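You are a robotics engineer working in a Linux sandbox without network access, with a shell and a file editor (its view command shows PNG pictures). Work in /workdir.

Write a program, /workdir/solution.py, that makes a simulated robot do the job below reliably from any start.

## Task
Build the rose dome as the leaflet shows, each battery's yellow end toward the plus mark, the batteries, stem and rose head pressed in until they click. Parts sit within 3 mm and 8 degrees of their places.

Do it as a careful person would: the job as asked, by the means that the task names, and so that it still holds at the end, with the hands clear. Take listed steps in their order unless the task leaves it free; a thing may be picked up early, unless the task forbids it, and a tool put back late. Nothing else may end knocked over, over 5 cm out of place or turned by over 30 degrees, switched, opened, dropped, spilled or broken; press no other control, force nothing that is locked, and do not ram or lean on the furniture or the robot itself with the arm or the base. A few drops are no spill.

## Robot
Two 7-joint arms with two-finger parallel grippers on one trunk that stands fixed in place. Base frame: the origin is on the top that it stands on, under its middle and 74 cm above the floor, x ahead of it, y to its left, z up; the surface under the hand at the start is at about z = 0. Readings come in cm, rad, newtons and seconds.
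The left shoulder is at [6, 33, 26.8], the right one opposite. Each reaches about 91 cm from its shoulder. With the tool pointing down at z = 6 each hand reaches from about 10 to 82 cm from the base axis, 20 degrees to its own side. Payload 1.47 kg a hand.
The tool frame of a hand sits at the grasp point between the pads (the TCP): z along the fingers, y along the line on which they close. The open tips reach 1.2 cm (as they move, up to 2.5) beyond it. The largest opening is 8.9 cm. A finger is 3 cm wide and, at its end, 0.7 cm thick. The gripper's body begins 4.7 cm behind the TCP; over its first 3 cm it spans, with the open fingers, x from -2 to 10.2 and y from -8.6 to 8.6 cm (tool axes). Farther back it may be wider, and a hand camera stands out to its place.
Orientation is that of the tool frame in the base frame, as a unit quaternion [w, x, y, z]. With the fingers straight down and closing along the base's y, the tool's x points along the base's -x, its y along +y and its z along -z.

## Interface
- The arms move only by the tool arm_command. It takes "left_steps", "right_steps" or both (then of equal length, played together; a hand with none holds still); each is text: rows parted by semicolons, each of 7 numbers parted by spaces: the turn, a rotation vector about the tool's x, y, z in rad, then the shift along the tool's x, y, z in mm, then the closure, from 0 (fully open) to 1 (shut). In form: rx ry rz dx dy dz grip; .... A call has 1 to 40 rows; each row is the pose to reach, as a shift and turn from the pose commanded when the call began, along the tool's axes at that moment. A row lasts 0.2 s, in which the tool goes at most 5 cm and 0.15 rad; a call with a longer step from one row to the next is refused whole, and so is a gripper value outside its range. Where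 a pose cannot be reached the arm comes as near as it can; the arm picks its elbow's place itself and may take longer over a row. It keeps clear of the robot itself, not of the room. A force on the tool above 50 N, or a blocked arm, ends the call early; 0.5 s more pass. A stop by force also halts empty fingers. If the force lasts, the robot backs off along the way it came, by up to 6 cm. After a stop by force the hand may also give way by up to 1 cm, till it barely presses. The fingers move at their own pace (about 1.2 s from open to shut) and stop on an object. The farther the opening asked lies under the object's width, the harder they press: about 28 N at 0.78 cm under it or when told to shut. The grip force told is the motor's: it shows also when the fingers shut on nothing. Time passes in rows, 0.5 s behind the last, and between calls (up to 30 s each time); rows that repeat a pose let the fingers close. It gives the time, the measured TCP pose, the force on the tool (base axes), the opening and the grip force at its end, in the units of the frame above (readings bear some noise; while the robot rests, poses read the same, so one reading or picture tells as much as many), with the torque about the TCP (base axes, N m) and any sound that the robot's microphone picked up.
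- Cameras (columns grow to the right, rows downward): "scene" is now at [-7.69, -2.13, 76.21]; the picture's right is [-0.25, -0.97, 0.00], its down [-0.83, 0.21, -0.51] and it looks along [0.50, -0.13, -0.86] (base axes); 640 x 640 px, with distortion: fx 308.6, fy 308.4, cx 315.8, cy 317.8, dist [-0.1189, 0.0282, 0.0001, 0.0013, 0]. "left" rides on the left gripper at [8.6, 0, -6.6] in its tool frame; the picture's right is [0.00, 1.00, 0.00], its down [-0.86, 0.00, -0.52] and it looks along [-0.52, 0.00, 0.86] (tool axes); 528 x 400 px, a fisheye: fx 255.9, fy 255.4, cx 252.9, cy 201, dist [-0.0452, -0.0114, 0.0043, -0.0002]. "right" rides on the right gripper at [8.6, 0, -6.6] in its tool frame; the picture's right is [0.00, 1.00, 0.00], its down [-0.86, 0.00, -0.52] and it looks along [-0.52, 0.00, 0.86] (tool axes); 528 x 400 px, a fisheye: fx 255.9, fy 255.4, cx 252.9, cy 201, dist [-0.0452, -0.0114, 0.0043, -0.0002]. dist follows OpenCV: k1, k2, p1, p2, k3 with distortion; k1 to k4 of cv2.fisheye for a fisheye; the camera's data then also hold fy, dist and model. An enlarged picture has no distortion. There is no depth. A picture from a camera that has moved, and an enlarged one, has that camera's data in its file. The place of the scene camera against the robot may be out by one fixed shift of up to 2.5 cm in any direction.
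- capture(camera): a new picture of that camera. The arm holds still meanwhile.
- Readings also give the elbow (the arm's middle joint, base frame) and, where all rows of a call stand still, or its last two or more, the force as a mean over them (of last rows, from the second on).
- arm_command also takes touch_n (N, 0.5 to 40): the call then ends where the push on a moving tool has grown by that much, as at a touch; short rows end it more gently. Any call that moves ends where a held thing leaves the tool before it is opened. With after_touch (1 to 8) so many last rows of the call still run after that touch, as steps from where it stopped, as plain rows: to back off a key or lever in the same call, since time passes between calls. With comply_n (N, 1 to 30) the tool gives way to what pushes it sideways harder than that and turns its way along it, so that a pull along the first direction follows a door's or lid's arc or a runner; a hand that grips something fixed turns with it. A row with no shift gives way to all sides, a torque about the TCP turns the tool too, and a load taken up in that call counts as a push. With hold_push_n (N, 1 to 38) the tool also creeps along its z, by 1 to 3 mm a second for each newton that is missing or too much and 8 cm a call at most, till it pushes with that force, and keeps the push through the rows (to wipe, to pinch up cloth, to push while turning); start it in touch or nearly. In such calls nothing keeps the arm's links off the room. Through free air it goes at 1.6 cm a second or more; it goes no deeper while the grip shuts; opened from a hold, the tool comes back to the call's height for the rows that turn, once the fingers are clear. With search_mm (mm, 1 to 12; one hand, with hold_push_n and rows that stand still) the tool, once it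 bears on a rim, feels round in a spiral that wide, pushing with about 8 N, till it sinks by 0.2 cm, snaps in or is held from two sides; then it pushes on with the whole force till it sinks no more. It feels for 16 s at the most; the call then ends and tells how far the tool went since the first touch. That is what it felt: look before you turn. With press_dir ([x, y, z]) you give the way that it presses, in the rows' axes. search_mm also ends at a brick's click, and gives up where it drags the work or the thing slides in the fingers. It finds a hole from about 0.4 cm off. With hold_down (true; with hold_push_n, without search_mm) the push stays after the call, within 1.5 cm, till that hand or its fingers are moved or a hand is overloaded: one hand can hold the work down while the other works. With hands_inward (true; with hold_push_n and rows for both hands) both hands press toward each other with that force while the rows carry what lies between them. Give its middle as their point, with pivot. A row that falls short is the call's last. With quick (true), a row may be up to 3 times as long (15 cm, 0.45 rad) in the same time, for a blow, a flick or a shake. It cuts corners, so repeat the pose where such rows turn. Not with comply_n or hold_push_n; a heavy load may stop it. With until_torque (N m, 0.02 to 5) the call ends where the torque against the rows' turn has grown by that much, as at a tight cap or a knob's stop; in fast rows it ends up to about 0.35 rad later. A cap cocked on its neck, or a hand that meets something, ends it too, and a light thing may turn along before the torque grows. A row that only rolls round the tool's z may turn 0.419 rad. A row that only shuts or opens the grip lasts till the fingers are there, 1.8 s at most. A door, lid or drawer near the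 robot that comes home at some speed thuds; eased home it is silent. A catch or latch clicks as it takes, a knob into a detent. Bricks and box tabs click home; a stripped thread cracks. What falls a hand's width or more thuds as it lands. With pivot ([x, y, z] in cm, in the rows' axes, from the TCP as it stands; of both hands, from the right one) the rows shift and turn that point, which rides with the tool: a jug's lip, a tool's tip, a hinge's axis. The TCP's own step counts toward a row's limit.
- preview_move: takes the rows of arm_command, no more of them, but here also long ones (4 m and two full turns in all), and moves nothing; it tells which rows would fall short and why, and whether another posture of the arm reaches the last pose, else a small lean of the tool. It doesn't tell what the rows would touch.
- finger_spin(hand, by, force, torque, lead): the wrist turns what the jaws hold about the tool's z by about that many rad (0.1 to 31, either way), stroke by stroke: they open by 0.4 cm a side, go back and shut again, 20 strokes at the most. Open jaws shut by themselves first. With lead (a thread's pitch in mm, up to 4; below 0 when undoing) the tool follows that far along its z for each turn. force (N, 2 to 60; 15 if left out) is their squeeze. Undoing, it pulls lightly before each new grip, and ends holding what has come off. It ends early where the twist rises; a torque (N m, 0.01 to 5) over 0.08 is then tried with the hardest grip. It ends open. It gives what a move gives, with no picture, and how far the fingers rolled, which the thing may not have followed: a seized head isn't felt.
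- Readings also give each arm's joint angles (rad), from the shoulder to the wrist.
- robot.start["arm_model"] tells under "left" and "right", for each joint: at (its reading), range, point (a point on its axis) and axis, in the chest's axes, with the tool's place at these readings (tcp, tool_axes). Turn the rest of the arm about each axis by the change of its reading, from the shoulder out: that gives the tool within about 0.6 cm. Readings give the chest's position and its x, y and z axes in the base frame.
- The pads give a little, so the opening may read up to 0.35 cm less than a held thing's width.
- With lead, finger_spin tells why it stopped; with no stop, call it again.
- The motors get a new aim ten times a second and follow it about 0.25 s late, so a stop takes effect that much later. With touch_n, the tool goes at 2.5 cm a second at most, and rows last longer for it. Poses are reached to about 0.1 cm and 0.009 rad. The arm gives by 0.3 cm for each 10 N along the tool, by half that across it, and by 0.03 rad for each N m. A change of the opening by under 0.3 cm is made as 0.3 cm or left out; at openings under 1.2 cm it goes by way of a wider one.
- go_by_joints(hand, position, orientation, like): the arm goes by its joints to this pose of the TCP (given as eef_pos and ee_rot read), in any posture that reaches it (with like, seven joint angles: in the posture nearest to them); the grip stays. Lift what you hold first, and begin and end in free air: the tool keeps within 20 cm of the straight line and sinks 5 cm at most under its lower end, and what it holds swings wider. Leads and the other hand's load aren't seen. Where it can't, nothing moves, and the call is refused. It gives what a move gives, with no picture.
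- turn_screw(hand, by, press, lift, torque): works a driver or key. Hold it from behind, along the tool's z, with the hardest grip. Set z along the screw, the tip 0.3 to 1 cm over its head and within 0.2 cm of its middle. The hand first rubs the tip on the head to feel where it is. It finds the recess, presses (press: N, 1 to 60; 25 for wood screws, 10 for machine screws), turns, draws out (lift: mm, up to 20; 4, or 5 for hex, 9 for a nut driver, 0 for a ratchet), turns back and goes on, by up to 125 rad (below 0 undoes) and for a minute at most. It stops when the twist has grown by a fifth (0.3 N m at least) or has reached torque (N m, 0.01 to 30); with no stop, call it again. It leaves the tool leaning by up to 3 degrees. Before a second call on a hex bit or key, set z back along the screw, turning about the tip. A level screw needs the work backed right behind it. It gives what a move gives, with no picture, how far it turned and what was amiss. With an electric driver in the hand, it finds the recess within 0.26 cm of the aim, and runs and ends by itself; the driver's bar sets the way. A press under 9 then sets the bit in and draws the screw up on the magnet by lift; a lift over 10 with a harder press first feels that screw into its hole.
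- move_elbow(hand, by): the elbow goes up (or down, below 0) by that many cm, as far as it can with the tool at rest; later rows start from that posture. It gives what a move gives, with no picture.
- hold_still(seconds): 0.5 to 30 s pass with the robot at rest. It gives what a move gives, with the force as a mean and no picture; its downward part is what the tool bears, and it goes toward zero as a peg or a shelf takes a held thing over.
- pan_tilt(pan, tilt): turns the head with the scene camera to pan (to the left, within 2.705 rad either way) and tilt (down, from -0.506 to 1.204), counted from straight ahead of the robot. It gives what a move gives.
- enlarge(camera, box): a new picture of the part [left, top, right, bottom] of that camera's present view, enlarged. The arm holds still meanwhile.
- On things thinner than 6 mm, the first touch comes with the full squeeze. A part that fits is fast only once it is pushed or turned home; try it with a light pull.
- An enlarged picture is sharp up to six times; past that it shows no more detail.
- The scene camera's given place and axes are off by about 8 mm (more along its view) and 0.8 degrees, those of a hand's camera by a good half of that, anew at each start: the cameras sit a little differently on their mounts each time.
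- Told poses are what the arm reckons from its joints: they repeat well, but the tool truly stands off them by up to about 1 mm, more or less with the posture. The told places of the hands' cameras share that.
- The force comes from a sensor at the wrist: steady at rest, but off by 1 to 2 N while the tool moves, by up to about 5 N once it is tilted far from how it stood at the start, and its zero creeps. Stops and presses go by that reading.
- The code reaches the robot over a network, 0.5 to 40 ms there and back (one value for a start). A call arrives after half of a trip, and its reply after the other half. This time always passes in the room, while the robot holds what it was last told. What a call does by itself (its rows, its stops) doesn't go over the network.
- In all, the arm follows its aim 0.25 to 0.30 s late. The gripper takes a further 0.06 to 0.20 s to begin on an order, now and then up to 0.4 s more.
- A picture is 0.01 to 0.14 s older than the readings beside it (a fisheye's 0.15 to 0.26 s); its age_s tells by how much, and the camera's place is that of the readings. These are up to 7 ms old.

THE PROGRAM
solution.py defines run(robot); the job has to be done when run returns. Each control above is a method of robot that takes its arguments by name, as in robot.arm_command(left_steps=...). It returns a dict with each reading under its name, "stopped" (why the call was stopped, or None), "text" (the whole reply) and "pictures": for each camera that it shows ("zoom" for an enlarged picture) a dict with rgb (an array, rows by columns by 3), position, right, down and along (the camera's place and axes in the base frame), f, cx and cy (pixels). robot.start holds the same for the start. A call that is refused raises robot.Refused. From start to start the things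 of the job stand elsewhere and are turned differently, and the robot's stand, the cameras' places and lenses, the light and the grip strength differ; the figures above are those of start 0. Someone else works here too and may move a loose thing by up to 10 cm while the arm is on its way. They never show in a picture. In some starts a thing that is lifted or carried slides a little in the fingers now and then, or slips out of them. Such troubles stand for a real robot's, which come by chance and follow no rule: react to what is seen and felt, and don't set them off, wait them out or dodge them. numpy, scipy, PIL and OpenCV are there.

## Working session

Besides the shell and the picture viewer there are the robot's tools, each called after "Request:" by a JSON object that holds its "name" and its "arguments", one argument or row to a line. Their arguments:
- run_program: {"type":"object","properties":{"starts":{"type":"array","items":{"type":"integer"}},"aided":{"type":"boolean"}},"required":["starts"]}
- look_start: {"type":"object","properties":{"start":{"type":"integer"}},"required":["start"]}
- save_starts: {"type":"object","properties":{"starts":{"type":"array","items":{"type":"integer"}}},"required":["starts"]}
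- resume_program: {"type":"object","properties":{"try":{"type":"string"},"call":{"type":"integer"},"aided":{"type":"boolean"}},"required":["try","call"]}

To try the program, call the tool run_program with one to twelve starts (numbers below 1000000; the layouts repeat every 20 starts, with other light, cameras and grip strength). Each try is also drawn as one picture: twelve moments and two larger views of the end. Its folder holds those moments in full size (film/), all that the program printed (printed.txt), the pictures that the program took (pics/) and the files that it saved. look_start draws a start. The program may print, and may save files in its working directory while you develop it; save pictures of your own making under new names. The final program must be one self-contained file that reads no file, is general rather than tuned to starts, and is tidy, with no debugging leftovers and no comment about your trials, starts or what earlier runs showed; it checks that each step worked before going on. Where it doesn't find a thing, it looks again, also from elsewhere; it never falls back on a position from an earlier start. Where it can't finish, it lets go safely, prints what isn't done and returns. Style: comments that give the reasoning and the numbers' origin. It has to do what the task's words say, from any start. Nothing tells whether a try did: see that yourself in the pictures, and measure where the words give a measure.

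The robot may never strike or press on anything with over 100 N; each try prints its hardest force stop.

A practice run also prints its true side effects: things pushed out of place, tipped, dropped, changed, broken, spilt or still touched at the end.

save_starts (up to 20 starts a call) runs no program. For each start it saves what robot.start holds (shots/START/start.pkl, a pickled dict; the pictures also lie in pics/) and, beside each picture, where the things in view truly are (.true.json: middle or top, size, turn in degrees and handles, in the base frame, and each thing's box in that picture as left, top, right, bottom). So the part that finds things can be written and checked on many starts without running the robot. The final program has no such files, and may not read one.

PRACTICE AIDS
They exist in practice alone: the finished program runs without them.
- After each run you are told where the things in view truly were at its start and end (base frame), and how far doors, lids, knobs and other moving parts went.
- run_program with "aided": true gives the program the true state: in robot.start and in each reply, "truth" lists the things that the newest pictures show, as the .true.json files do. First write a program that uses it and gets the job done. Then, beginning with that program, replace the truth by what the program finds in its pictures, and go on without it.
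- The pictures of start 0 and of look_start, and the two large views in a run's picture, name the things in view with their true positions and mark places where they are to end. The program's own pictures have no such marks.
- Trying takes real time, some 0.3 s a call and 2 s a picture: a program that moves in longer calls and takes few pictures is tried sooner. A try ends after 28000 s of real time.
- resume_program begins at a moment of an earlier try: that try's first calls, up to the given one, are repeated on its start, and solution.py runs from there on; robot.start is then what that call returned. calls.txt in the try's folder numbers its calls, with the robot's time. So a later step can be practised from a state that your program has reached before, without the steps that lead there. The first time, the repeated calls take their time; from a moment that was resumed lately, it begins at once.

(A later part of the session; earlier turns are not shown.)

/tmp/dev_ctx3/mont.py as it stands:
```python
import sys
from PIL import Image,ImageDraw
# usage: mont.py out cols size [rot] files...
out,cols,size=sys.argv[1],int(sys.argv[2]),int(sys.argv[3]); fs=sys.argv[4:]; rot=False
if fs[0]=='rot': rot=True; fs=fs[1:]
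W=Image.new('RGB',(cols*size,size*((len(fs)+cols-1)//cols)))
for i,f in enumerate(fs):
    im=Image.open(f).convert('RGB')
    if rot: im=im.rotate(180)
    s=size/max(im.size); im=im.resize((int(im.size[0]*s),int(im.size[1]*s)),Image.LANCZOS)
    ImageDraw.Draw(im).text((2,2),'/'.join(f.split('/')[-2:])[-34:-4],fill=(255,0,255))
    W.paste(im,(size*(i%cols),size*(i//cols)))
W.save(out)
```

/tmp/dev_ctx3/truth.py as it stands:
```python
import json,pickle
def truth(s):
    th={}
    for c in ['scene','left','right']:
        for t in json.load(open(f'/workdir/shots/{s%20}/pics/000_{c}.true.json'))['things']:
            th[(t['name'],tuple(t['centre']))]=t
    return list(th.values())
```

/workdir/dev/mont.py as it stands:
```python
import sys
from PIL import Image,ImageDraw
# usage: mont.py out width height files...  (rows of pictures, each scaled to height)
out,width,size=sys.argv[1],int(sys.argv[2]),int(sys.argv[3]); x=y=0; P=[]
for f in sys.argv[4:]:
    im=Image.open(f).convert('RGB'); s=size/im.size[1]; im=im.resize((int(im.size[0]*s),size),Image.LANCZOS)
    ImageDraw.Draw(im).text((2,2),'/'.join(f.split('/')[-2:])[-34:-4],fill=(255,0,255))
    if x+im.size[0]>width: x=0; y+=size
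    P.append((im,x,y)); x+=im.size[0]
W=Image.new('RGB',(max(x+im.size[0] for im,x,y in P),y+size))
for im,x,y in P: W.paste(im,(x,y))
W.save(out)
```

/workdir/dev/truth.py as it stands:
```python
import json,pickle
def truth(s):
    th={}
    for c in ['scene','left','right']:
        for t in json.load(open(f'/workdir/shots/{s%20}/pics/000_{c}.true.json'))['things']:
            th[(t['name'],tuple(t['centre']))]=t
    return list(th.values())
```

```bash
cd /workdir; cat dev/g_cell.py; cat dev/y_dev.py dev/mk.sh dev/sum.py
```

```text
# ---------------------------------------------------------------- looking round

# From 55 cm up, seven pictures cover the top within the arms' reach: (hand, x, y).
SURVEY = [(0, 52, 36), (0, 26, 44), (0, 22, 8), (1, 46, -2), (1, 44, -36), (1, 24, -48), (1, 16, -14)]
# Views of the base that tell a camera's shift from its turn: (bearing, lean, distance, to the side).
CALIBRATION = [(-2, 0, 24, 0), (-1, -0.37, 22, 9), (0, 0, 30, -11), (0, 0.24, 20, 0), (1, -0.28, 26, -9), (2, 0, 22, 9)]
# Pairs of moves of the tool that give two views some 8 cm apart, with their costs; rolling needs the least room.
SIGHTS = [(Pose(a * Y), Pose(b * Y), cost)
          for a, b, cost in ((-4.5, 4.5, 0), (4.5, -4.5, 0), (7, 0, 1.5), (-7, 0, 1.5), (-2.5, 2.5, 3))]
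SIGHTS.append((Pose(R=rot(-0.4 * UP)), Pose(R=rot(0.4 * UP)), 4))


class Cell(Table):
    """The two arms at the table, and how they look at it."""

    def __init__(self, robot):
        super().__init__()
        self.robot, self.last, self.clicks = robot, robot.start, 0
        self.hands = [Hand(self, "left"), Hand(self, "right")]

    def note(self, reply):
        self.last = reply
        self.clicks += "snap" in str(reply.get("heard"))
        if reply.get("heard"): log("HEARD", reply["heard"])   #D

    def park(self, hand):
        """Out to its own side and high up, where it is in nobody's way."""
        place = np.array([-4, 74 * np.sign(hand.chain.shoulder[1]), 38])
        if length(hand.pose.p - place) > 5 and hand.go([[Pose(place, pointing_down(side))] for side in ROUND]) is None:
            raise Trouble(f"the {hand.name} arm finds no way to the side")

    def overhead(self, hand, point, height=42.0):
        """Bring the camera over point, and the hand higher than any loose thing. False if it can't."""
        self.park(hand.other)
        R = pointing_down(0, -0.3)   # so the point lies clear of the fingers in the picture
        if hand.part and hand.part.heavy:
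            R = between(hand.pose.R @ hand.held.axis, UP) @ hand.pose.R
            height += 10
        point = at_height(point, 0)
        tool = hand.vantage(Pose(point + height * UP - R @ hand.camera.p, R), point + beads(6, 2, 0, 12)[:, :3])
        side = heading(bearing(R[:, 0]))
        spins = [upright(point, turn) * Pose(-point) for turn in ROUND]
        for lower in (0, 4, 9, 15):
            for shifts in ([0], [7, -7], [14, -14]):
                ways = [[spin * tool.shifted(by * side - lower * UP)] for by in shifts for spin in spins]
                if hand.go(ways, need=1.5) is not None:
                    return True
        return False

    def survey_view(self, which, x, y):
        hand, point = self.hands[which], np.array([x, y, 0.0])
        return [hand.shot(point, 31)] if self.overhead(hand, point, 55) else []

    def survey(self):
        """Find all things, and find out how the hands' cameras truly sit."""
        for hand in self.hands:
            hand.follow([Pose(at_height(hand.aim.p, max(hand.aim.p[2], 38)), hand.aim.R)], step=4)
        views = [(self.hands[spot[0]], view) for spot in SURVEY for view in self.survey_view(*spot)]
        for thing in self.things:
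            self.spot(thing, [view for _, view in views])
        for thing in (self.leaflet, self.dome, self.base):
            if thing.pose is None:
                self.find(thing)
        self.blind = False
        for hand in self.hands[::-1]:
            self.calibrate(hand)
        for hand, view in views:
            view.camera = view.told * hand.mount
        for thing in self.things:
            if thing.pose and thing is not self.base:
                near = thing.place
                self.spot(thing, [view for _, view in views if view.shows(near)], near, 4)
        log_things(self)   #D

    def find(self, thing, near=(30, 0)):
        """Look for a thing from all the survey's places, nearest first, and then from beside them."""
        log("FIND", thing.name)   #D
        self.record(thing, None)
        was_blind, self.blind = self.blind, self.blind or thing in (self.dome, self.base)
        spots = sorted(SURVEY, key=lambda spot: length(np.subtract(spot[1:], near[:2])))
        found = any(self.spot(thing, self.survey_view(which, x + dx, y + dy))
                    for dx, dy in ((0, 0), (7, -7), (-6, 7)) for which, x, y in spots)
        if not found:
            raise Trouble(f"the {thing.name} is nowhere to be seen")
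        self.blind = was_blind

    def glance(self, hand, thing):
        """Look down on a thing and its neighbours before the hand goes among them."""
        place = thing.place
        if not self.overhead(hand, place):
            raise Trouble(f"the {hand.name} hand finds no way over the {thing.name}")
        view = hand.shot(at_height(place, 0), 22)
        missing = self.refresh(view)
        show(f"glance_{thing.name}", view, [(t.pose, t.outline) for t in self.things if t.pose])   #D
        log("glance", thing.name, hand.name, thing.place, "missing", [t.name for t in missing])   #D
        if self.dome in missing or thing in missing:
            raise Lost(self.dome if self.dome in missing else thing)

    def own_fingers(self, hand):
        """A view of the fingertips, their edges in it, and the tool's pose that goes with the told camera."""
        hand.set_gap(1.5)
        view, outline = hand.shot(hand.pose(2 * UP), 3.0), tips_outline(hand.gap)
        view.tool = None   # so that the fingers don't count as hiding themselves
        tool = view.told * hand.camera.inverse()
        seen, _ = fit([view], outline, search(view, outline, [tool], 1.8, view.camera.axis)[0], [0.5] * 3 + [0.02] * 3)
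        show("tips", view, [(seen, outline)])   #D
        return view, find_edges(view, seen, outline, 0.06), tool

    def calibrate(self, hand):
        """The camera's true mount, from six views of the base; done again if the base was moved meanwhile."""
        for _ in range(3):
            try:
                self.glance(hand, self.base)
            except Lost as lost:
                self.find(lost.thing, lost.thing.place)
            middle = self.base.pose(3 * UP)
            outward = bearing(middle - hand.chain.shoulder)
            views, poses = [], []
            self.park(hand.other)
            for side, lean, away, aside in CALIBRATION:
                changes = [(turn, back) for turn in (0, 0.3, -0.3, 0.6, -0.6) for back in (0, 6)]
                ways = []
                for turn, back in changes:
                    R = pointing_down(outward + side + turn, lean)
                    ways.append([Pose(middle + R @ (aside * Y - hand.camera((away + back) * UP)), R)])
                # Things are known to about 2 cm so far.
                if hand.go(ways, [3 * abs(turn) + 0.3 * back for turn, back in changes], need=3.0) is not None:
                    view = hand.shot(middle, 6.5)
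                    pose, score = locate([view], base_outline, [self.base.pose], 2.5, [1, 1, 1, 0.05, 0.05, 0.1])
                    if score > 0.5:
                        views.append(view)
                        poses.append(pose)
            self.overhead(hand, middle)
            if len(views) >= 4:
                found = [find_edges(view, pose, base_outline, 0.06) for view, pose in zip(views, poses)]
                hand.camera.p = np.mean([view.tool.inverse()(view.told.p) for view in views], 0)
                tips, edges, tool = self.own_fingers(hand)
                mount, base = calibrate(views + [tips], found + [edges], poses[0], tool)
                m0, _ = calibrate(views + [tips], found + [(*edges[:3], 0 * edges[3])], poses[0], tool)   #D
                log("tips", hand.name, edges[3].mean().round(2), "free", [round(float(beside(tips, tool, edges, tips.told * m0)[i].mean()), 3) for i in (np.r_[0:8, 16:24], np.r_[8:16], np.r_[24:32])], m0.p)   #D
                misses = [length(view.pixels(pose(DECK * UP)) - view.pixels(base(DECK * UP), view.told * mount))
                          / view.scale(base.p) for view, pose in zip(views, poses)]
                log("mount", hand.name, mount.p, rotvec(mount.R), base.p, np.degrees(base.yaw).round(1), np.array(misses))   #D
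                if max(misses) < 0.25:
                    hand.mount = mount
                    return self.record(self.base, base)
        raise Trouble(f"the {hand.name} camera does not get a steady view of the base")

    def sight(self, hand, near, points, then=(), touched=None):
        """Two pictures of points, from either side of the pose near; None if there is no room.

        They are taken in a posture from which the hand can go on through the poses then, so
        that the arm's own errors are the same in looking and in working.
        """
        self.park(hand.other)
        # Leaning more than this, the camera would look level, into the clutter of the room.
        near = near * Pose(R=rot(max(0, np.arcsin(-near.R[2, 0]) - 0.45) * Y))
        middle = points.mean(0)
        for back in (0, 3, 8, 15):
            start = near.shifted(back * unit(UP - near.axis))
            pairs = [(start * a, start * b) for a, b, _ in SIGHTS]
            pairs = [(hand.vantage(a, points), hand.vantage(b, points)) for a, b in pairs] + pairs
            ways = [[a, a.toward(b, 0.5), b, *(b.toward(pose, 0.5) for pose in then[:1]), *then] for a, b in pairs]
            chosen = hand.go(ways, [cost + plain for plain in (0, 3) for _, _, cost in SIGHTS], touched=touched)
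            if chosen is not None:
                views = [hand.shot(middle, length(points - middle).max() + 1.2)]
                hand.glide(ways[chosen][2])
                return views + [hand.shot(middle, length(points - middle).max() + 1.2)]
        return None

    def backdrop(self, hand, point, radius):
        """A pose near by in which the camera sees this part of the hand's load against the bare table."""
        tool = hand.aim
        shifts = np.arange(0, 15.1, 2.5)[:, None] * heading(ROUND)[:, None]
        places = (tool.p + shifts).reshape(-1, 3)
        q, ok = hand.chain.solve(places, np.tile(tool.R, (len(places), 1, 1)), np.tile(hand.q, (len(places), 1)))
        ok &= (hand.room(q, hand.gap) > 1.5) & (np.abs(q - hand.q).max(1) < 0.8)
        eye = tool(hand.camera.p)
        farther = np.linspace(1.2, eye[2] / max(eye[2] - point[2], 2), 12)[:, None]
        cone = np.hstack([eye + farther * (point - eye), farther * radius])
        bare = room_left(cone + np.pad(places - tool.p, ((0, 0), (0, 1)))[:, None], self.obstacles()[2:])
        merit = np.minimum(bare, 0).reshape(len(ROUND), -1) - 0.1 * length(shifts)
        # A place counts only if those on the way to it are free as well.
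        merit[:, 1:][~np.minimum.accumulate(ok.reshape(merit.shape)[:, 1:], 1)] = -np.inf
        return Pose(places[merit.argmax()], tool.R)

# dev helpers
import pickle, time, sys
from PIL import Image
np.set_printoptions(precision=2,suppress=True,linewidth=220,legacy='1.25')
_log=[None,0,time.process_time()]
def log(*a):
    if _log[0] is None: _log[0]=open('log.txt','a')
    print(*a,file=_log[0],flush=True)
def keep(name,view):
    d={k:((v.p,v.R) if isinstance(v,Pose) else v) for k,v in view.__dict__.items() if k not in('shades','rgb')}
    Image.fromarray(view.rgb).save(name+'.png'); pickle.dump(d,open(name+'.pkl','wb'))
def load(name):
    v=View.__new__(View); d=pickle.load(open(name,'rb'))
    v.__dict__={k:(Pose(*x) if k in('told','camera','tool') and x is not None else x) for k,x in d.items()}; v.__dict__.setdefault('gap',8.88); v.__dict__.setdefault('load',())
    if 'rgb' not in d: v.rgb=np.array(Image.open(name[:-4]+'.png').convert('RGB'))
    return v
def draw(view,pose,outline,name=None,im=None,col=(255,0,255)):
    im=view.rgb.copy() if im is None else im
    for u in in_picture(view,pose,outline)[1]: cv2.circle(im,(int(round(u[0]*16)),int(round(u[1]*16))),20,col,-1,cv2.LINE_AA,4)
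    if name: Image.fromarray(im).save(name+'.png')
    return im
def show(name,views,marks):
    _log[1]+=1; name='%03d_%s'%(_log[1],name.split()[-1] if ' ' not in name else name.split('_')[0]+'_'+name.split()[-1])
    views=views if isinstance(views,list) else [views]; ims=[]
    for k,v in enumerate(views):
        keep(f'v{name}{k}',v); im=v.rgb.copy()
        for j,(p,o) in enumerate(marks): draw(v,p,o,im=im,col=((255,0,255),(0,255,255))[j%2])
        ims.append(cv2.resize(im,(528,528)))
    Image.fromarray(np.hstack(ims)).save(f's{name}.jpg',quality=85); pickle.dump([(p.p,p.R) for p,_ in marks],open(f'm{name}.pkl','wb')); log('  [%s cpu %.0f]'%(name,time.process_time()-_log[2]))
def log_things(c):
    log('things',[(t.name.split()[-1],t.pose and t.place.round(1).tolist()) for t in c.things])
#!/bin/bash
# dev build (with logging) -> solution.py and dev/lib.py; "mk.sh final" strips the dev lines
cd /workdir
if [ "$1" = final ]; then cat dev/[a-h]_*.py | grep -v '#D$' > solution.py; else cat dev/[a-h]_*.py dev/y_dev.py > dev/lib.py; cp dev/lib.py solution.py; fi
python3 -c "import solution"; wc -l solution.py
# one line per part of each run: python3 dev/sum.py runs/032*
import sys,re
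for d in sys.argv[1:]:
    print('##',d.split('/')[-1]); line=''
    def br(l,k=0): return re.sub(r'\s+',' ',re.findall(r'\[([^]]*)\]',l)[k]).strip().replace('0.','.')
    for l in open(d+'/log.txt'):
        w=l.split()
        if not w: continue
        sc=re.search(r'score (\S+)',l); sc=sc and sc.group(1)[-3:]
        if w[0]=='=====':
            if line: print(line)
            line=w[-2]+':'
        elif w[0]=='tips': line+=' '+l.strip()
        elif w[0]=='gauge': line+=f' g{sc}'
        elif w[0]=='closed': line+=' c'+w[1]
        elif w[0]=='glance' and w[1]=='base' and line and not line.startswith(' '): line+=' '+w[2][0].upper()
        elif w[0]=='base': line+=f' b{sc}z{br(l).split()[2]}'
        elif w[0]=='held': line+=f' h[{br(l)}]{sc}'
        elif w[0]=='lowered': line+=' v'+br(l).split()[2]
        elif w[0]=='SEARCH': line+=f' S[{br(l)}]'
        elif w[0]=='press': F=br(l,1).split()[2]; line=re.sub(r' p[-\d.]+$','',line)+' p'+F
        elif w[0]=='HEARD': line+=' *'+w[1]
        elif w[0]=='inspect': line+=f' i[{br(l)}]t{w[-3]} {sc}'
        elif w[0] in('TROUBLE','GAVE','FIND','MAKE','END','MOVED'): line+=' <'+re.sub(r'\s+',' ',l.strip())[:110]+'>'
        elif w[0] in('SHORT','TRAVEL','refused') or w[0]=='STOP' and 'it sank' not in l: line+=' !'+w[0]
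    print(line)
```

```bash
cd /workdir; cat dev/h_job.py; cat dev/fake.py
```

```text
# ---------------------------------------------------------------- the job

SEEN = 0.3      # the share of an outline that has to be found for a thing to count as there
ATTEMPTS = 5


def approach(tool):
    """The way to a grip: from where the fingers clear the part, along them, then straight down."""
    return [tool.shifted(2 * UP - 5.2 * tool.axis), tool.shifted(2 * UP), tool]


class Job(Cell):
    """Builds the dome, part by part: take it, line it up, lower it, press it, look at it."""

    def build(self):
        self.survey()
        for part in self.parts:
            for _ in range(ATTEMPTS):
                try:
                    log("=====", part.name, self.last["clock"])   #D
                    self.build_in(part)
                    break
                except Trouble as trouble:
                    print(f"{part.name}: {trouble}")
                    log("TROUBLE", part.name, trouble)   #D
                    self.let_go()
                    if isinstance(trouble, Lost):
                        self.find(trouble.thing, trouble.near)
            else:
                raise Trouble(f"the {part.name} would not go in")

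    def build_in(self, part):
        if part.pose is None:
            self.find(part)
        hand = self.take(part, self.ways_in)
        if hand is None:
            self.make_way(part)
            hand = self.take(part, self.ways_in)
        if hand is None:
            raise Trouble("no hand has room to take it and build it in")
        seat = self.put_in(hand, part)
        self.inspect(hand, part, seat)
        self.overhead(hand, self.base.place)

    def make_way(self, part):
        """Set a neighbour aside that is in the way, or else the part itself, for a better grip."""
        loose = sorted((other for other in self.parts if other.pose and not other.seat and other is not self.stem),
                       key=lambda other: length(other.place - part.place))
        in_the_way = [other for other in loose[:4] if other is not part and self.plan(part, self.ways_in(part), [other])]
        for other in in_the_way + [part] * (part in loose):
            log("MAKE WAY", other.name)   #D
            hand = self.take(other, self.ways_aside)
            if hand:
                self.gauge_held(hand)
                return self.set_down(hand, self.ways_aside(other))

    # ---- choosing

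    def free_seats(self, part):
        taken = [other.seat.p for other in self.built()[1:] if other.name == part.name]
        return [seat for seat in part.seats() if all(length(seat.p - p) > 1 for p in taken)]

    def rise(self, part):
        """How far over its seat the part is 2 cm clear of all that is built so far."""
        return max(thing.top + (thing.seat.p[2] if thing.seat else 0) for thing in self.built()) + 2 - part.height

    def ways_in(self, part):
        """The part's last stretch to each of its seats."""
        seats = [self.base.pose * seat for seat in self.free_seats(part)]
        return [[seat.shifted(self.rise(part) * UP), seat] for seat in seats]

    def ways_aside(self, part):
        """Its last stretch to a bare patch of the table, near by and in easy reach, in eight turns."""
        pose = part.pose or self.origin
        place = pose(part.middle)
        spots = np.mgrid[20:51:2.5, -50:51:2.5, 1:2].reshape(3, -1).T
        # Tall things need a wider berth than flat ones: the gripper's body is 8 cm wider than the fingers.
        room = np.min([np.minimum(distance(spots), distance(spots + 9 * UP) - 8 * (distance(spots + 9 * UP) < 14))
                       for distance in self.obstacles([part])[1:]], 0)
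        room = np.minimum(room, length(spots[:, None, :2] - FEET).min(1) - 15)
        spot = spots[(np.minimum(room, part.core + 8) - 0.05 * length(spots - place)).argmax()]
        turned_round = [upright(at_height(spot, -self.floor(place)), turn) * Pose(-at_height(place, 0)) * pose
                        for turn in ROUND[::2]]
        return [[end.shifted(6 * UP), end] for end in turned_round]

    def reach(self, hand, ways, gap, touched):
        """What each of the tool's ways costs this hand, with the other one parked."""
        keys = np.round([[*way[-1].p, *way[-1].R.ravel()] for way in ways], 2) + 0.0
        _, first, back = np.unique(keys, axis=0, return_index=True, return_inverse=True)
        return hand.postures([ways[i] for i in first], gap, touched, other=False)[0][back.ravel()]

    def touched(self, part):
        """What the hand comes near on purpose when it takes the part."""
        return [part] + self.built() * bool(length((part.place - self.base.place)[:2]) < 4)

    def finger_room(self, part, ignore=()):
        """For each grip, the room round the fingers while they close."""
        fingers = np.vstack([finger_spheres(gap) for gap in np.linspace(np.mean(part.widths), part.wide, 3)])
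        takes = [part.pose * grip for grip, _ in part.grips]
        # Raised by 0.45 cm, so that what the part stands on does not count as being in the way.
        spheres = placed(np.array([take.p + 0.45 * UP for take in takes]), np.array([take.R for take in takes]), fingers)
        return room_left(spheres, self.obstacles(self.touched(part) + list(ignore)))

    def plan(self, part, ends, ignore=()):
        """The hands and grips (by number) that can take the part and bring it down one of the ways ends, the best first."""
        takes = [approach(part.pose * grip)[::2] for grip, _ in part.grips]
        puts = [[pose * grip for pose in way] for grip, _ in part.grips for way in ends]
        room = self.finger_room(part, ignore)
        own = np.array([cost for _, cost in part.grips]) + 12 * np.maximum(0, 0.55 - room) + 2.5 * part.tries
        own[room < -0.15] = np.inf
        options = []
        for hand in self.hands:
            costs = own + self.reach(hand, takes, part.wide, self.touched(part) + list(ignore))
            if np.isfinite(costs).any():
                costs += self.reach(hand, puts, np.mean(part.widths), self.built()).reshape(len(takes), -1).min(1)
                options += [(cost, hand, k) for k, cost in enumerate(costs) if np.isfinite(cost)]
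        options.sort(key=lambda option: option[0])
        log("plan", part.name, len(options), [(round(c, 1), h.name[0], round(float(np.arcsin(-part.grips[k][0].R[2, 0])), 2), room[k].round(2)) for c, h, k in options[:3]])   #D
        return [option[1:] for option in options]

    # ---- taking

    def take(self, part, ends):
        """Look at the part, grip it and lift it; gives the hand, or None if there is no room for that.

        ends(part) gives the ways down which the part is to go afterwards.
        """
        options = self.plan(part, ends(part))
        self.glance(options[0][0] if options else self.hands[int(part.place[1] < 0)], part)
        for _ in range(3):
            before, room = part.pose, self.finger_room(part)
            for hand, k in self.plan(part, ends(part))[:6]:
                hand.set_gap(part.wide)
                grip = part.grips[k][0]
                way = approach(before * grip)[::2]
                views = self.sight(hand, way[0], part.extent(before), way, self.touched(part))
                if views:
                    hand.glide(way[0])
                    break
            else:
                return None
            pose, score = part.gauge(views, before)
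            show(f"take_{part.name}", views, [(pose, part.outline)])   #D
            log("gauge", pose.p, "moved", pose.p - before.p, "yaw %.1f tilt %.1f score %.2f" % (np.degrees(pose.yaw), np.degrees(pose.tilt), score))   #D
            if score < SEEN:
                part.tries[k] += 1
                raise Trouble("from close by it is not where it was seen")
            self.record(part, pose)
            # The grip was chosen for the rough pose; it holds good if the exact one is much the same.
            if (length(pose(grip.p) - before(grip.p)) < 1.2 and length(rotvec(pose.R @ before.R.T)) < 0.4
                    and self.finger_room(part)[k] > min(0.3, room[k] - 0.1)):
                break
        part.tries[k] += 1
        hover, over, tool = approach(part.pose * grip)
        hand.glide(hover)
        if hand.follow([over, tool], step=0.5, touch_n=5) and hand.pose.p[2] - tool.p[2] > 0.25:
            raise Trouble("the fingers met something on their way down")
        hand.set_gap(part.squeeze)
        log("closed", hand.gap, hand.reading("finger_force"), "off", hand.pose.p - tool.p, "F", hand.force)   #D
        if not part.widths[0] < hand.gap < part.widths[1]:
            raise Trouble(f"the fingers closed to {hand.gap:.1f} cm, which is not its width")
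        hand.part, hand.held, self.origin = part, hand.pose.inverse() * part.pose, part.pose
        self.record(part, None)
        hand.glide(over, hover, step=1.2)
        self.feel(hand)
        if not part.heavy:
            self.overhead(hand, self.origin.p)
        return hand

    def feel(self, hand):
        """Make sure that the fingers still hold the part."""
        if hand.part and hand.gap < hand.part.widths[0]:
            part, hand.part = hand.part, None
            raise Lost(part, hand.pose.p)

    def gauge_held(self, hand):
        """See how the part sits in the fingers now."""
        self.feel(hand)
        part = hand.part
        points = hand.held(part.held_outline(hand.held.inverse()(hand.camera.p))[:, :3])
        middle, radius = points.mean(0), length(points - points.mean(0)).max()
        here = hand.aim
        if part.green:
            hand.follow([self.backdrop(hand, here(middle), radius + 0.3)])
        view = hand.shot(hand.pose(middle), radius + 1.5)
        log("backdrop", hand.aim.p - here.p)   #D
        hand.glide(here)
        guess = view.tool * hand.held
        view.load = ()
        pose, score = part.gauge_held(view, guess)
        show(f"held_{part.name}", view, [(pose, part.held_outline)])   #D
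        log("held", (pose.p - guess.p) @ view.tool.R, np.degrees(rotvec(pose.R @ guess.R.T) @ view.tool.R), "score %.2f" % score, "gap", hand.gap)   #D
        if score >= SEEN:
            hand.held = view.tool.inverse() * pose

    # ---- building in

    def landmarks(self):
        """Outlines in the base's frame: one by which the build is found, and that of its free top."""
        if not self.cover.seat:
            return base_outline, base_outline
        if self.dome.seat:
            return moved(self.dome.seat, dome_outline), moved(self.dome.seat, knob_outline)
        mound = moved(self.cover.seat, cover_outline)
        if not self.stem.seat:
            return mound, post_outline
        bare = self.built()[-1]
        if bare is self.stem or bare.height + bare.top < 11:
            low = POST_TOP + 0.6 if bare is self.stem else bare.height + 1.9
            return mound, lambda eye: shaft_outline(low, self.stem.height + STEM_LENGTH, eye)
        return mound, mound

    def gauge_base(self, views):
        whole, top = self.landmarks()
        turn = 0.05 if whole is base_outline else FIXED
        pose, score = locate(views, whole, [self.base.pose], 1.6, [0.3, 0.3, 0.5, FIXED, FIXED, turn])
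        if score < SEEN:
            show("lost_base", views, [(pose, whole)])   #D
            raise Lost(self.base)
        exact, share = fit(views, top, pose, [0.08, 0.08, 0.03, FIXED, FIXED, FIXED], 0.15)
        show("base", views, [(pose, whole), (exact, top)])   #D
        log("base", pose.p, "moved", pose.p - self.base.pose.p, "yaw %.1f score %.2f" % (np.degrees(pose.yaw), score), "top", exact.p - pose.p, "%.2f" % share)   #D
        self.record(self.base, exact if share > 0.5 else pose)

    def line_up(self, hand, part):
        """Bring the part over the best of its seats and measure both; gives that seat."""
        seats = self.free_seats(part)
        ways = [[pose * hand.held.inverse() for pose in way] for way in self.ways_in(part)]
        costs = self.reach(hand, ways, hand.gap, self.built())
        points = self.base.pose(np.vstack([outline(ABOVE + X)[:, :3] for outline in self.landmarks()]))
        for i in np.argsort(costs)[:4]:
            views = np.isfinite(costs[i]) and self.sight(hand, ways[i][0], points, ways[i], self.built())
            if views:
                self.gauge_base(views)
                self.gauge_held(hand)
                hand.glide(ways[i][0])
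                return seats[i]
        raise Trouble("there is no room to bring it over the base")

    def lower(self, hand, pose):
        """Lower the part to pose, feeling for the way in where it lands on a rim. True when it is down."""
        part = hand.part
        goal = pose * hand.held.inverse()
        clicks, before = self.clicks, np.inf
        hand.glide(Pose(at_height(goal.p, hand.aim.p[2]), goal.R))
        self.unloaded = hand.force
        for _ in range(6):
            hand.follow([Pose(at_height(hand.aim.p, goal.p[2] - 0.5), goal.R)], step=0.4, touch_n=3)
            self.feel(hand)
            over = hand.pose.p[2] - goal.p[2]
            felt = hand.force - self.unloaded
            log("lowered", hand.pose.p - goal.p, "F", felt, "M", hand.reading("moment"), hand.gap)   #D
            if over < part.slack or self.clicks > clicks:
                return True
            if over > part.lead + 0.6 and over > before - 0.1:
                return False   # something is in the way above its guide
            if part.lead - 0.4 < over < part.lead + 0.6 and not (part.squeeze or part.heavy):
                hand.send([hand.aim] * 3, hold_push_n=6, search_mm=4,
                          press_dir=[round(float(v), 3) for v in -hand.aim.R[2]])
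                log("SEARCH", hand.pose.p - goal.p, self.last["text"][:0], self.last["stopped"])   #D
                if self.clicks > clicks:
                    return True
                if hand.pose.p[2] - goal.p[2] > over - 0.15:
                    return False
            else:
                # It rubs on its guide: give way to the side by what the arm yields, 0.015 cm a newton.
                hand.send([hand.aim.shifted(0.02 * felt * [1, 1, 0])])
            before = over
        return False

    def press(self, hand, clicks):
        """Push down in steps of up to 8 N till the part clicks; 40 N is more than any of them needs."""
        # A push from a bent arm also pushes toward its shoulder; the aim is moved against that.
        out = hand.aim.p - hand.chain.shoulder
        sway = out * [1, 1, 0] * out[2] / (out[:2] @ out[:2])
        for _ in range(26):
            felt = hand.force - self.unloaded
            if self.clicks > clicks or felt[2] > 40:
                break
            sink = 0.03 * min(8, 44 - felt[2])
            stopped = hand.send([hand.aim.shifted(sink * (sway - UP) + 0.01 * felt * [1, 1, 0])])
            log("  press", hand.pose.p, hand.force - self.unloaded, hand.gap)   #D
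            if stopped:
                break
        hand.send([Pose(hand.pose.p, hand.aim.R)])
        return self.clicks > clicks

    def withdraw(self, hand, part):
        """Go up in the plane of the pads, till the fingers are 2 cm over the build with the part on it."""
        clear = max(part.height + self.rise(part), part.height + part.top + 2)
        across = hand.aim.R[:, 1]
        way = UP - across * across[2]
        lowest = hand.aim(finger_spheres(hand.gap)[:, :3])[:, 2].min() - 0.35
        hand.glide(hand.aim.shifted((clear - lowest) * way / way[2]), step=1.5)

    def put_in(self, hand, part):
        """Carry the part to the base, set it in its place and let go; gives its seat."""
        self.glance(hand, self.base)
        for _ in range(3):
            self.feel(hand)
            seat, clicks = self.line_up(hand, part), self.clicks
            above = hand.aim
            if self.lower(hand, self.base.pose * seat) and (not part.click or self.press(hand, clicks)):
                hand.set_gap(part.loose)
                hand.part = None
                self.record(part, self.base.pose * seat)
                self.withdraw(hand, part)
                return seat
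            hand.glide(Pose(at_height(hand.aim.p, above.p[2]), hand.aim.R), step=1.0)
        raise Trouble("it does not go home")

    def inspect(self, hand, part, seat):
        """See that the part stays in its place with the hand clear of it."""
        due = self.base.pose * seat
        left = Pose(-due.p) * hand.aim
        sights = (self.sight(hand, upright(due.p, turn) * left, part.extent(due)) for turn in (0, 0.8, -0.8, 1.6, -1.6, np.pi))
        views = next(filter(None, sights), None)
        if not views:
            raise Trouble("there is no room to look at it in its place")
        if part.heavy:
            self.gauge_base(views)
            due = self.base.pose * seat
        pose, score = part.gauge_built(views, due)
        off, turn = pose.p - due.p, length(rotvec(pose.R @ due.R.T))
        show(f"inspect_{part.name}", views, [(pose, part.outline)])   #D
        log("inspect", off, "turn %.1f score %.2f" % (np.degrees(turn), score))   #D
        if score < SEEN:
            raise Lost(part)
        self.record(part, pose)
        if length(off[:2]) > part.play or abs(off[2]) > 0.45 or turn > np.radians(6.5):
            raise Trouble(f"it sits {length(off):.1f} cm and {np.degrees(turn):.0f} degrees off its place")
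        part.seat = seat

    # ---- putting aside

    def set_down(self, hand, ends):
        """Put what the hand holds down at the end of one of these ways of the part, and go up."""
        part = hand.part
        chosen = hand.go([[pose * hand.held.inverse() for pose in way] for way in ends], touched=self.boards)
        if chosen is None:
            raise Trouble(f"there is no room to put the {part.name} down")
        self.lower(hand, ends[chosen][-1])
        self.record(part, hand.pose * hand.held)
        hand.set_gap(part.wide)
        hand.part = None
        hand.glide(*approach(hand.aim)[1::-1], step=1.5)
        self.overhead(hand, part.place)

    def let_go(self):
        """After trouble: put back what a hand holds, open the fingers and go up."""
        for hand in self.hands:
            if hand.part and hand.gap < hand.part.widths[0]:
                hand.part = None
            if hand.part:
                hand.follow([hand.aim.shifted(UP)])
                self.set_down(hand, [[self.origin.shifted(6 * UP), self.origin]])
            elif hand.pose.p[2] < 28:
                hand.set_gap(min(hand.gap + 1.2, FULL_GAP))
                hand.follow(approach(hand.aim)[1::-1], step=1.5)
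                self.overhead(hand, hand.pose.p)


def run(robot):
    job = Job(robot)
    try:
        job.build()
        print("The rose dome is built.")
    except Trouble as trouble:
        undone = [part.name for part in job.parts if part.seat is None]
        print(f"Stopped: {trouble}. Not built in: {', '.join(undone)}.")
        log("GAVE UP", trouble)   #D
    log("END", job.last["clock"])   #D
import sys,os,pickle,time; sys.path.insert(0,'/workdir/dev')
import lib; from lib import *
from truth import truth
class Fake:
    class Refused(Exception): pass
    def __init__(s,n):
        s.start=pickle.load(open(f'/workdir/shots/{n}/start.pkl','rb')); s.state={k:v for k,v in s.start.items() if k not in('pictures','arm_model')}; s.calls=0; s.joint=0; s.least=(9,)
    def put(s,h,q,pose):
        x,y,z,w=Rotation.from_matrix(pose.R).as_quat(); s.state=dict(s.state); s.state.update({h.name+'_joint angles':list(q),h.name+'_eef_pos':list(pose.p),h.name+'_ee_rot':[w,x,y,z],'stopped':None,'heard':None})
    def hand(s,n): return s.job.hands[n=='right']
    def go_by_joints(s,hand,position,orientation,like):
        w,x,y,z=orientation; s.put(s.hand(hand),like,Pose(position,Rotation.from_quat([x,y,z,w]).as_matrix())); s.joint+=1; return s.state
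    def arm_command(s,left_steps=None,right_steps=None,**o):
        h=s.hand('left' if left_steps else 'right'); q=h.q[None]; s.calls+=1
        for r in (left_steps or right_steps).split(';'):
            v=np.array(r.split(),float); P=h.aim*Pose(v[3:6]/10,rot(v[:3])); q,ok=h.chain.solve(P.p[None],P.R[None],q,6)
        s.put(h,q[0],P if ok[0] else h.chain.pose(q[0])); g=FULL_GAP*(1-v[6])
        s.state[h.name+'_finger_gap']=np.mean(s.part.widths) if s.part and abs(g-s.part.squeeze)<.01 else g
        return s.state
def setup(n):
    r=Fake(n); j=Job(r); r.job=j; r.part=None; bats=[0,1]
    for t in truth(n):
        nm=t['name'].split()[-1]; c=np.array(t['centre']); y=np.radians(t['yaw']); z=t['foot_top_z'][0]
        if nm=='block': continue
        th=j.parts[bats.pop(0)] if nm=='battery' else next(x for x in j.things if x.name.split()[-1]==nm)
        if nm=='trio': c=c-.55*heading(y)
        if nm=='leaflet': c=c-9.65*heading(y+np.pi/2); y+=np.pi/2
        th.pose=upright(at_height(c,z),y)
        if nm=='head': th.pose=ROSE[n](j)
    return r,j
V=lambda n:[load(f'/workdir/sv/{n}/w{k}.pkl') for k in range(7)]
def rose(n):
    def f(j):
        t=next(t for t in truth(n) if t['name'].endswith('head')); c=np.array(t['centre']); vs=V(n); v=min([v for v in vs if v.shows(c)],key=lambda v:length((v.camera.p-c)[:2]))
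        j.rose.pose=None; assert j.spot(j.rose,[v],c,5); P=j.rose.pose; d=heading(bearing(P.axis))*np.sin(np.radians(t['tilt']))+UP*np.cos(np.radians(t['tilt']))
        return j.rose.lying(c-3.15*d,c+1.05*d)
    return f
ROSE={n:rose(n) for n in range(20)}
if __name__=='__main__':
  Hand.shot=lambda s,p,r:type('V',(),{})(); Job.refresh=lambda s,v:[]; Job.gauge_base=lambda s,v:None; Job.gauge_held=lambda s,h:None; lib.show=lambda *a:None
  tk=Job.take
  def take(s,p,e): s.robot.part=p; return tk(s,p,e)
  Job.take=take
  Thing.gauge=Rose.gauge=Part.gauge_built=Rose.gauge_built=lambda s,v,g:(g,1.0); Job.press=lambda s,h,c:True
  for n in map(int,sys.argv[1:]):
    lib._log[0]=open(f'/tmp/fake{n}.txt','w'); r,j=setup(n); t0=time.time(); out=[]
    for t in j.things:
        if t.pose is None and t not in j.boards: out.append('no '+t.name); v=V(n); j.spot(t,v)
    for h in j.hands: h.follow([Pose(at_height(h.aim.p,38),h.aim.R)])
    j.blind=False
    for p in j.parts:
        log('=====',p.name)
        try: j.build_in(p); out.append([h for h in j.hands if h.pose.p[0]>0][0].name[0])
        except Trouble as e:
            out.append(f'[{p.name}: {e}]'); 
            for h in j.hands: h.part=None
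            p.seat=j.free_seats(p)[0]; p.pose=j.base.pose*p.seat
            for h in j.hands:
                if h.pose.p[2]<28: h.follow([h.aim.shifted(8*UP)])
    print(n,'%.0fs'%(time.time()-t0),r.joint,r.calls,*out,flush=True)
```

```bash
cd /workdir; grep -h -A1 "^SHORT" runs/032*/log.txt | cut -c1-420; ls runs/032_start3 | head -20; ls runs/032_start3/s*glance_base* | tail -5
```

```text
SHORT [ 19.76 -17.34  10.46] [ 19.28 -17.86  10.23] [ 1.28  0.42  0.08  1.83 -0.2   1.04 -2.23] [2.61] [-0.4  0.4 -0.7] ['clock: 227.5', 'left hand out of reach, approached as far as the arm can: row 4 (row 4: the arm would meet the other arm; short by 0.7 cm and 0.0 rad)', "left joints allow a turn about the tool's z of: [0.873, -5.76]"]
TROUBLE battery the left hand was stopped on its way: the pose is out of reach
--
SHORT [ 19.53 -17.09  10.39] [ 19.25 -17.84  10.21] [ 1.29  0.41  0.09  1.85 -0.2   1.04  0.91] [2.57] [ 0.1 -0.1 -0.6] ['clock: 272.9', 'left hand out of reach, approached as far as the arm can: row 4 (row 4: the arm would meet the other arm; short by 0.9 cm and 0.0 rad)', "left joints allow a turn about the tool's z of: [4.363, -2.269]"]
TROUBLE battery the left hand was stopped on its way: the pose is out of reach
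--
SHORT [ 19.   -18.39  10.59] [ 18.62 -19.04  10.48] [ 1.29  0.56  0.04  1.6  -0.01  1.28  0.78] [2.45] [-0.3  0.  -0.4] ['clock: 335.5', 'left hand out of reach, approached as far as the arm can: row 4 (row 4: the arm would meet the other arm; short by 0.8 cm and 0.0 rad)', "left joints allow a turn about the tool's z of: [0.349, -1.396]"]
TROUBLE battery the left hand was stopped on its way: the pose is out of reach
SHORT [ 19.01 -18.37  10.62] [ 19.42 -19.82  17.57] [ 1.29  0.56  0.04  1.6  -0.01  1.28  0.77] [2.47] [ 0.1  0.1 -0.3] ['clock: 337.5', 'left hand out of reach, approached as far as the arm can: row 1 (row 1: the arm would meet the other arm; short by 1.0 cm and 0.0 rad)', "left joints allow a turn about the tool's z of: [0.349, -1.396]"]
===== battery 340.0
--
SHORT [20.82 30.39 10.12] [20.34 30.77  9.87] [ 1.44  0.63 -0.16  1.58  0.32  0.79  2.24] [1.81] [ 0.1  0.4 -0.2] ['clock: 350.2', 'right hand out of reach, approached as far as the arm can: row 23 (row 23: the arm would meet the other arm; short by 0.6 cm and 0.035 rad)', "right joints allow a turn about the tool's z of: [1.047, 0.0]"]
  [026_take_ring cpu 29]
calls.txt
film
film.png
log.txt
m001_glance_base.pkl
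m002_tips.pkl
m003_glance_base.pkl
m004_tips.pkl
m005_glance_battery.pkl
m006_take_battery.pkl
m007_glance_base.pkl
m008_base.pkl
m009_held_battery.pkl
m010_inspect_battery.pkl
m011_glance_battery.pkl
m012_take_battery.pkl
m013_glance_base.pkl
m014_base.pkl
m015_held_battery.pkl
m016_inspect_battery.pkl
runs/032_start3/s063_glance_base.jpg
runs/032_start3/s067_glance_base.jpg
runs/032_start3/s071_glance_base.jpg
runs/032_start3/s075_glance_base.jpg
runs/032_start3/s079_glance_base.jpg
```

```bash
cd /workdir; python3 dev/sum.py runs/032* | cut -c1-330 | head -80
```

```text
## 032_start12
 tips right 1.0 free [-0.122, -0.038, -0.066] [-0.04  0.12 -0.04] tips left 1.0 free [-0.008, -0.078, 0.02] [ 0.1   0.22 -0.42]
battery: g.71 c1.44 R b.76z.03 h[-.06 .07 .].84 v.47 p5.3 *snap p5.2 i[-.04 -.06 -.03]t0.3 .67
battery: g.71 c1.44 L !SHORT <TROUBLE battery the left hand was stopped on its way: the pose is out of reach> v-.02
battery: g.60 c1.44 L !SHORT <TROUBLE battery the left hand was stopped on its way: the pose is out of reach> v-.01
battery: g.63 c1.44 L b.79z.03 h[-.19 -. -.].94 v.49 p9.5 *snap p8.9 !SHORT <TROUBLE battery the left hand was stopped on its way: the pose is out of reach> !SHORT
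battery: <TROUBLE battery the battery is gone from where it was> <FIND battery> !refused <GAVE UP the battery is nowhere to be seen> <END 522.3>
## 032_start13
 tips right 1.0 free [-0.059, -0.031, -0.054] [ 0.2  -0.13 -0.3 ] tips left 1.0 free [-0.053, -0.09, 0.022] [-0.78  0.17  0.14]
battery: g.79 c1.44 L b.85z. h[-.15 -.08 -.01].87 v.48 p6.3 *snap p6.7 i[-.06 .03 .04]t1.0 .65
battery: g.65 c1.44 L b.79z-.04 h[-.07 -.13 .01].89 v.63 p7.3 *snap p7. i[-.06 .03 .02]t0.5 .55
cover: g.72 c2.48 L b.83z.06 h[-.07 .03 .02].91 v1.32 v-.08 i[. .01 -.08]t0.0 .66
ring: g.00 c4.24 L b.69z-.05 h[-.13 -.01 -.19].68 v.1 i[-.03 .03 .02]t0.3 .00
stem: g.96 c0.6 L b.60z-.06 h[-.06 .01 .].89 v.17 p17.9 *snap p19.6 i[-.02 -.01 -.02]t0.0 .81
pair: g.63 c2.08 R b.45z-.04 h[.13 -.05 .01].53 v.02 i[.02 .06 .05]t0.6 .62
trio: g.66 c4.84 R b.40z-.24 h[-.22 .1 -.].51 v3.87 S[-.09 .18 .2] v.2 i[-.13 .02 .22]t2.4 .58
star: g.62 c3.45 L b.35z.11 h[-.33 .06 -.08].59 v1.62 v1.62 v1.61 v1.61 v1.62 v1.62 b.35z-.07 h[-.05 -.01 -.01].58 v1.77 S[-.09 .33 -.17] v-.17 i[.06 -.01 -.03]t1.3 .59
head: g.95 g.00 c5.01 L b.45z-.05 h[.17 .08 -.16].00 v.21 p3.9 *snap p7.3 i[-.2 -.48 .31]t0.0 .00
dome: g.49 c2.2 R <TROUBLE dome the base is gone from where it was> v-.01 <FIND base>
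dome: g.43 c2.2 R <TROUBLE dome the base is gone from where it was> v.11 <FIND base>
dome: g.58 c2.16 R <TROUBLE dome the base is gone from where it was> v1.18 v1.18 v1.19 v1.19 v1.18 v1.17 <FIND base> <GAVE UP the base is nowhere to be seen> <END 1014.5>
## 032_start3
 tips right 1.0 free [-0.142, -0.041, -0.064] [-0.54 -0.02 -0.16] tips left 1.0 free [-0.034, -0.097, -0.002] [ 0.06 -0.13  0.3 ]
battery: g.75 c1.43 L b.76z-.06 h[.03 -.02 .01].82 v.53 p8.4 *snap p1.5 i[-.09 .09 .01]t0.3 .61
battery: g.79 c1.43 L b.78z-.07 h[-.08 .11 .].74 v.57 p9.8 *snap p11.1 i[-.09 -.03 .04]t0.3 .66
cover: g.75 c2.35 L b.83z-.04 h[-.03 -.02 .02].85 v1.51 v.36 i[.04 .09 -.06]t0.0 .57
ring: g.98 c0.0 <TROUBLE light ring the fingers closed to 0.0 cm, which is not its width>
ring: <MOVED light ring [64.44 31.68 -0.08] [72.64 35.48 0. ]> g.86 c4.56 L b.77z-.04 h[-.18 .05 .].81 v-.04 i[.05 .01 .02]t0.3 .74
stem: g.96 c0.57 L b.54z-.11 h[-.21 -.01 -.].82 v1.41 S[-.6 .09 .11] v.12 p21.6 *snap p23.7 i[-.44 -.1 -.27]t0.0 .60
pair: g.61 c2.05 R b.47z.04 h[-.06 -.11 .01].63 v2.89 v-.07 i[.05 .03 -.01]t0.2 .58
trio: g.70 c4.91 L b.34z-.18 h[-.07 .14 .01].66 v.07 i[-.03 -.03 .05]t0.6 .59
star: g.49 c3.43 L b.35z-.21 h[-.1 -. .].61 v.02 i[-.02 -.1 .08]t0.5 .57
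head: g.00 c5.48 L b.42z-.1 h[. -.09 -.13].00 v.28 p5. *snap p7.3 i[.47 .01 .3]t0.0 .00
dome: g.49 c2.16 R <TROUBLE dome the base is gone from where it was> v. <FIND base>
dome: g.43 c2.19 R <TROUBLE dome the base is gone from where it was> v-.01 <FIND base>
dome: g.65 c2.19 R <TROUBLE dome the base is gone from where it was> v.03 <FIND base>
dome: g.59 c2.16 R <TROUBLE dome the base is gone from where it was> v. <FIND base>
dome: g.58 c2.19 R <TROUBLE dome the base is gone from where it was> v-. <FIND base> <GAVE UP the dome would not go in> <END 1544.6>
## 032_start5
 tips right 0.97 free [0.036, -0.005, -0.069] [ 0.09 -0.57  0.16] tips left 0.69 free [-0.02, -0.067, 0.184] [-0.08 -0.31  0.46]
battery: g.74 c0.0 <TROUBLE battery the fingers closed to 0.0 cm, which is not its width>
battery: <MOVED battery [40.71 4.29 -0.08] [32.21 6.04 0. ]> g.77 c1.44 L b.83z.04 h[-. -.06 .].80 v.51 p9.5 *snap p9.2 i[.05 .07 -.14]t0.3 .62
battery: g.77 c1.44 L b.78z-.01 h[. -.01 .].88 v.57 p31.8 *snap p35.7 i[.04 -. .11]t0.3 .62
cover: g.72 c2.45 L b.84z.02 h[.04 .02 .03].88 v-.13 i[. -.01 -.05]t0.0 .72
ring: g.00 c4.57 L b.61z-.09 h[-.09 -.01 .].68 v-.06 i[.03 -.11 .05]t0.1 .00
stem: g.93 c0.61 L b.57z-.07 h[-.05 .04 .].95 v1.29 S[-.2 .17 .16] v.16 p24.9 *snap p26. i[-.23 .04 .01]t0.0 .85
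pair: g.62 c2.09 R b.46z-.16 h[.01 -.04 .].44 v.07 i[-.02 .05 .06]t3.4 .61
trio: g.65 <TROUBLE leaf trio the fingers met something on their way down>
trio: g.63 c4.82 L b.42z-.25 h[.19 .07 .01].50 v.24 i[.01 .03 .23]t3.0 .65
star: g.63 c3.46 R b.33z-.25 h[-.09 -.05 .].56 v.06 i[-.02 .04 .06]t0.1 .60
head: g.97 g.00 c4.97 *thud !TRAVEL R <TROUBLE rose head the rose head is gone from where it was> <FIND rose head>
head: g.98 g.98 c4.75 R b.36z-.2 h[.14 -.03 -.15].00 v.93 *snap S[.17 .11 .16] i[.43 .31 .46]t0.0 .00 <TROUBLE rose head it sits 0.7 cm and 0 degrees off its place>
head: <TROUBLE rose head the rose head is gone from where it was> <FIND rose head> !refused !refused <GAVE UP the rose head is nowhere to be seen> <END 919.6>
## 032_start7
 tips right 0.73 free [-0.054, -0.053, 0.176] [0.11 0.2  0.63] tips left 1.0 free [-0.024, -0.089, 0.023] [-0.1  -0.26 -0.24]
battery: g.77 c1.45 L b.76z.06 h[-.05 -.07 .].80 v.44 p4.6 b.77z.04 h[-.01 .02 .01].86 v.5 p5.4 *snap p7.8 i[-.06 -.04 .04]t0.0 .59
battery: g.64 c0.0 <TROUBLE battery the fingers closed to 0.0 cm, which is not its width>
battery: <MOVED battery [61.92 25.25 -0.07] [68.92 24.75 0. ]> g.60 c1.45 L b.80z.03 h[-.12 -.04 -.].89 v.63 p12.6 *snap p8.6 i[.04 .05 -.]t0.8 .54
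cover: g.74 c2.44 L b.85z.03 h[-.03 -.04 .02].85 v1.54 v-.09 i[-.03 .02 -.09]t0.0 .74
ring: g.99 c4.55 L b.70z-.04 h[-.04 -.01 .01].64 v-.08 i[.01 .01 -.01]t0.0 .00
stem: g.96 c0.61 L b.60z-.08 h[-.07 .01 .].95 v1.34 S[-.14 .07 .19] v.19 p22.4 *snap p23.3 i[-.13 . -.01]t0.0 .78
pair: g.49 c1.71 !refused *thud !STOP R <TROUBLE leaf pair the leaf pair is gone from where it was> <FIND leaf pair>
pair: g.51 c2.32 R b.41z.02 h[-.01 -.09 .].50 v5.47 S[-.1 -.24 3.79] v3.78 v3.75 v3.75 v3.74 v3.74 b.38z-.13 h[.02 -.03 .].53 v5.77 S[-.16 -.12 .71] v.26 i[-.15 .05 .11]t0.2 .67
trio: g.62 c4.84 R b.38z-.14 h[.07 -.23 .01].62 v.06 i[.07 .05 .17]t0.6 .62
star: g.59 c3.45 R b.35z-.18 h[-. -.1 .01].48 v-.23 i[.05 -.03 .16]t0.2 .52
head: g.48 g.98 c4.99 R b.37z-.12 h[.06 -.02 -.08].00 *snap v.15 i[.48 .65 .74]t0.0 .00 <TROUBLE rose head it sits 1.1 cm and 0 degrees off its place>
head: <TROUBLE rose head the rose head is gone from where it was> <FIND rose head> !refused <GAVE UP the rose head is nowhere to be seen> <END 987.8>
## 032_start8
 tips right 0.97 free [0.043, -0.03, -0.021] [ 0.01 -0.3  -0.06] tips left 1.0 free [-0.066, -0.056, 0.003] [-0.23  0.43 -0.73]
battery: g.77 c1.44 L b.85z-.06 h[-.14 -.12 -.].66 v.56 p12.7 *snap p8.1 i[-.12 .01 .1]t0.1 .63
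battery: g.86 c1.44 R b.81z-.04 h[-.23 .01 -.01].81 v.42 p8.7 *snap p6.1 i[.03 -.03 .02]t0.5 .61
cover: g.73 c2.48 L b.88z-.01 h[.01 -. .02].81 v-.09 i[-. .04 -.08]t0.0 .72
ring: g.00 c0.0 <TROUBLE light ring the fingers closed to 0.0 cm, which is not its width>
ring: <MOVED light ring [30.97 31.78 -0.14] [23.97 33.78 0. ]> !refused !SHORT g.78 c4.25 R b.89z-.12 h[-.06 -.05 -.02].58 v-.04 i[-.02 .1 .07]t0.1 .98
stem: g.96 c0.59 L b.60z-.1 h[-.07 .07 .].87 v.14 p21.2 *snap p22.8 i[.02 -.02 .04]t0.0 .79
pair: g.57 c2.07 L b.49z-.06 h[-.12 .06 -.].43 v.01 i[-.01 -.01 -.03]t1.8 .65
trio: g.65 c4.77 L b.46z-.36 h[.07 .04 .01].64 v.21 i[.07 -.06 .28]t0.9 .66
star: g.59 c3.44 R b.42z-.26 h[-.08 -.01 .].49 v.04 i[.02 .03 .07]t1.1 .60
head: g.00 c5.03 R b.45z-.23 h[.2 -.01 .03].00 v.81 S[-.3 .17 .17] *snap v.04 i[-.7 .66 .73]t0.0 .00 <TROUBLE rose head it sits 1.2 cm and 0 degrees off its place>
head: <TROUBLE rose head the rose head is gone from where it was> <FIND rose head> !refused !refused <GAVE UP the rose head is nowhere to be seen> <END 895.9>
```

```bash
cd /workdir; python3 dev/mont.py /tmp/a.png 3 520 runs/032_start3/s063_glance_base.jpg runs/032_start3/s067_glance_base.jpg $(ls runs/032_start13/s*glance_base*|tail -1) ; grep -n -B3 -A3 "thud" runs/032_start5/log.txt runs/032_start7/log.txt | cut -c1-400; grep -n -i "left the tool" runs/032_start[57]/calls.txt | cut -c1-400
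```

```text
runs/032_start5/log.txt-215-  [059_take_head cpu 53]
runs/032_start5/log.txt-216-gauge [21.73 12.67  2.46] moved [ 0.03  0.01 -0.  ] yaw -89.1 tilt 71.0 score 1.00
runs/032_start5/log.txt-217-closed 4.97 27.2 off [ 0.01 -0.01 -0.01] F [ 0.4 -0.1  0. ]
runs/032_start5/log.txt:218:HEARD thud
runs/032_start5/log.txt-219-TRAVEL STOPPED right stopped (right hand): the held thing left the tool; the commanded pose is now the measured one [19.49  8.2  31.66] [19.33  6.82 33.17]
runs/032_start5/log.txt-220-  [060_glance_base cpu 53]
runs/032_start5/log.txt-221-glance base right [ 38.2  -12.04   0.  ] missing []
--
runs/032_start7/log.txt-160-gauge [37.81 35.36  1.01] moved [-0.15 -0.12  0.01] yaw 38.2 tilt 0.0 score 0.49
runs/032_start7/log.txt-161-closed 1.71 28.0 off [0.02 0.03 0.08] F [0.4 0.3 1.9]
runs/032_start7/log.txt-162-refused right [35.65 33.65 10.91] [35.41 29.54 33.18] [ 1.2   0.79 -0.01  1.37 -0.33  0.64 -2.38] [ 1.1   0.56  0.04  1.08 -0.01  1.21 -0.04]
runs/032_start7/log.txt:163:HEARD thud
runs/032_start7/log.txt-164-STOP [36.71 33.08 17.37] [35.41 29.54 33.18] [ 1.27  0.72 -0.14  1.29 -0.11  0.8  -1.77] [7.67] stopped in row 8 (right hand): the held thing left the tool; the commanded pose is now the measured one
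runs/032_start7/log.txt-165-  [041_glance_base cpu 37]
runs/032_start7/log.txt-166-glance base right [35.26 -5.54  0.  ] missing []
```

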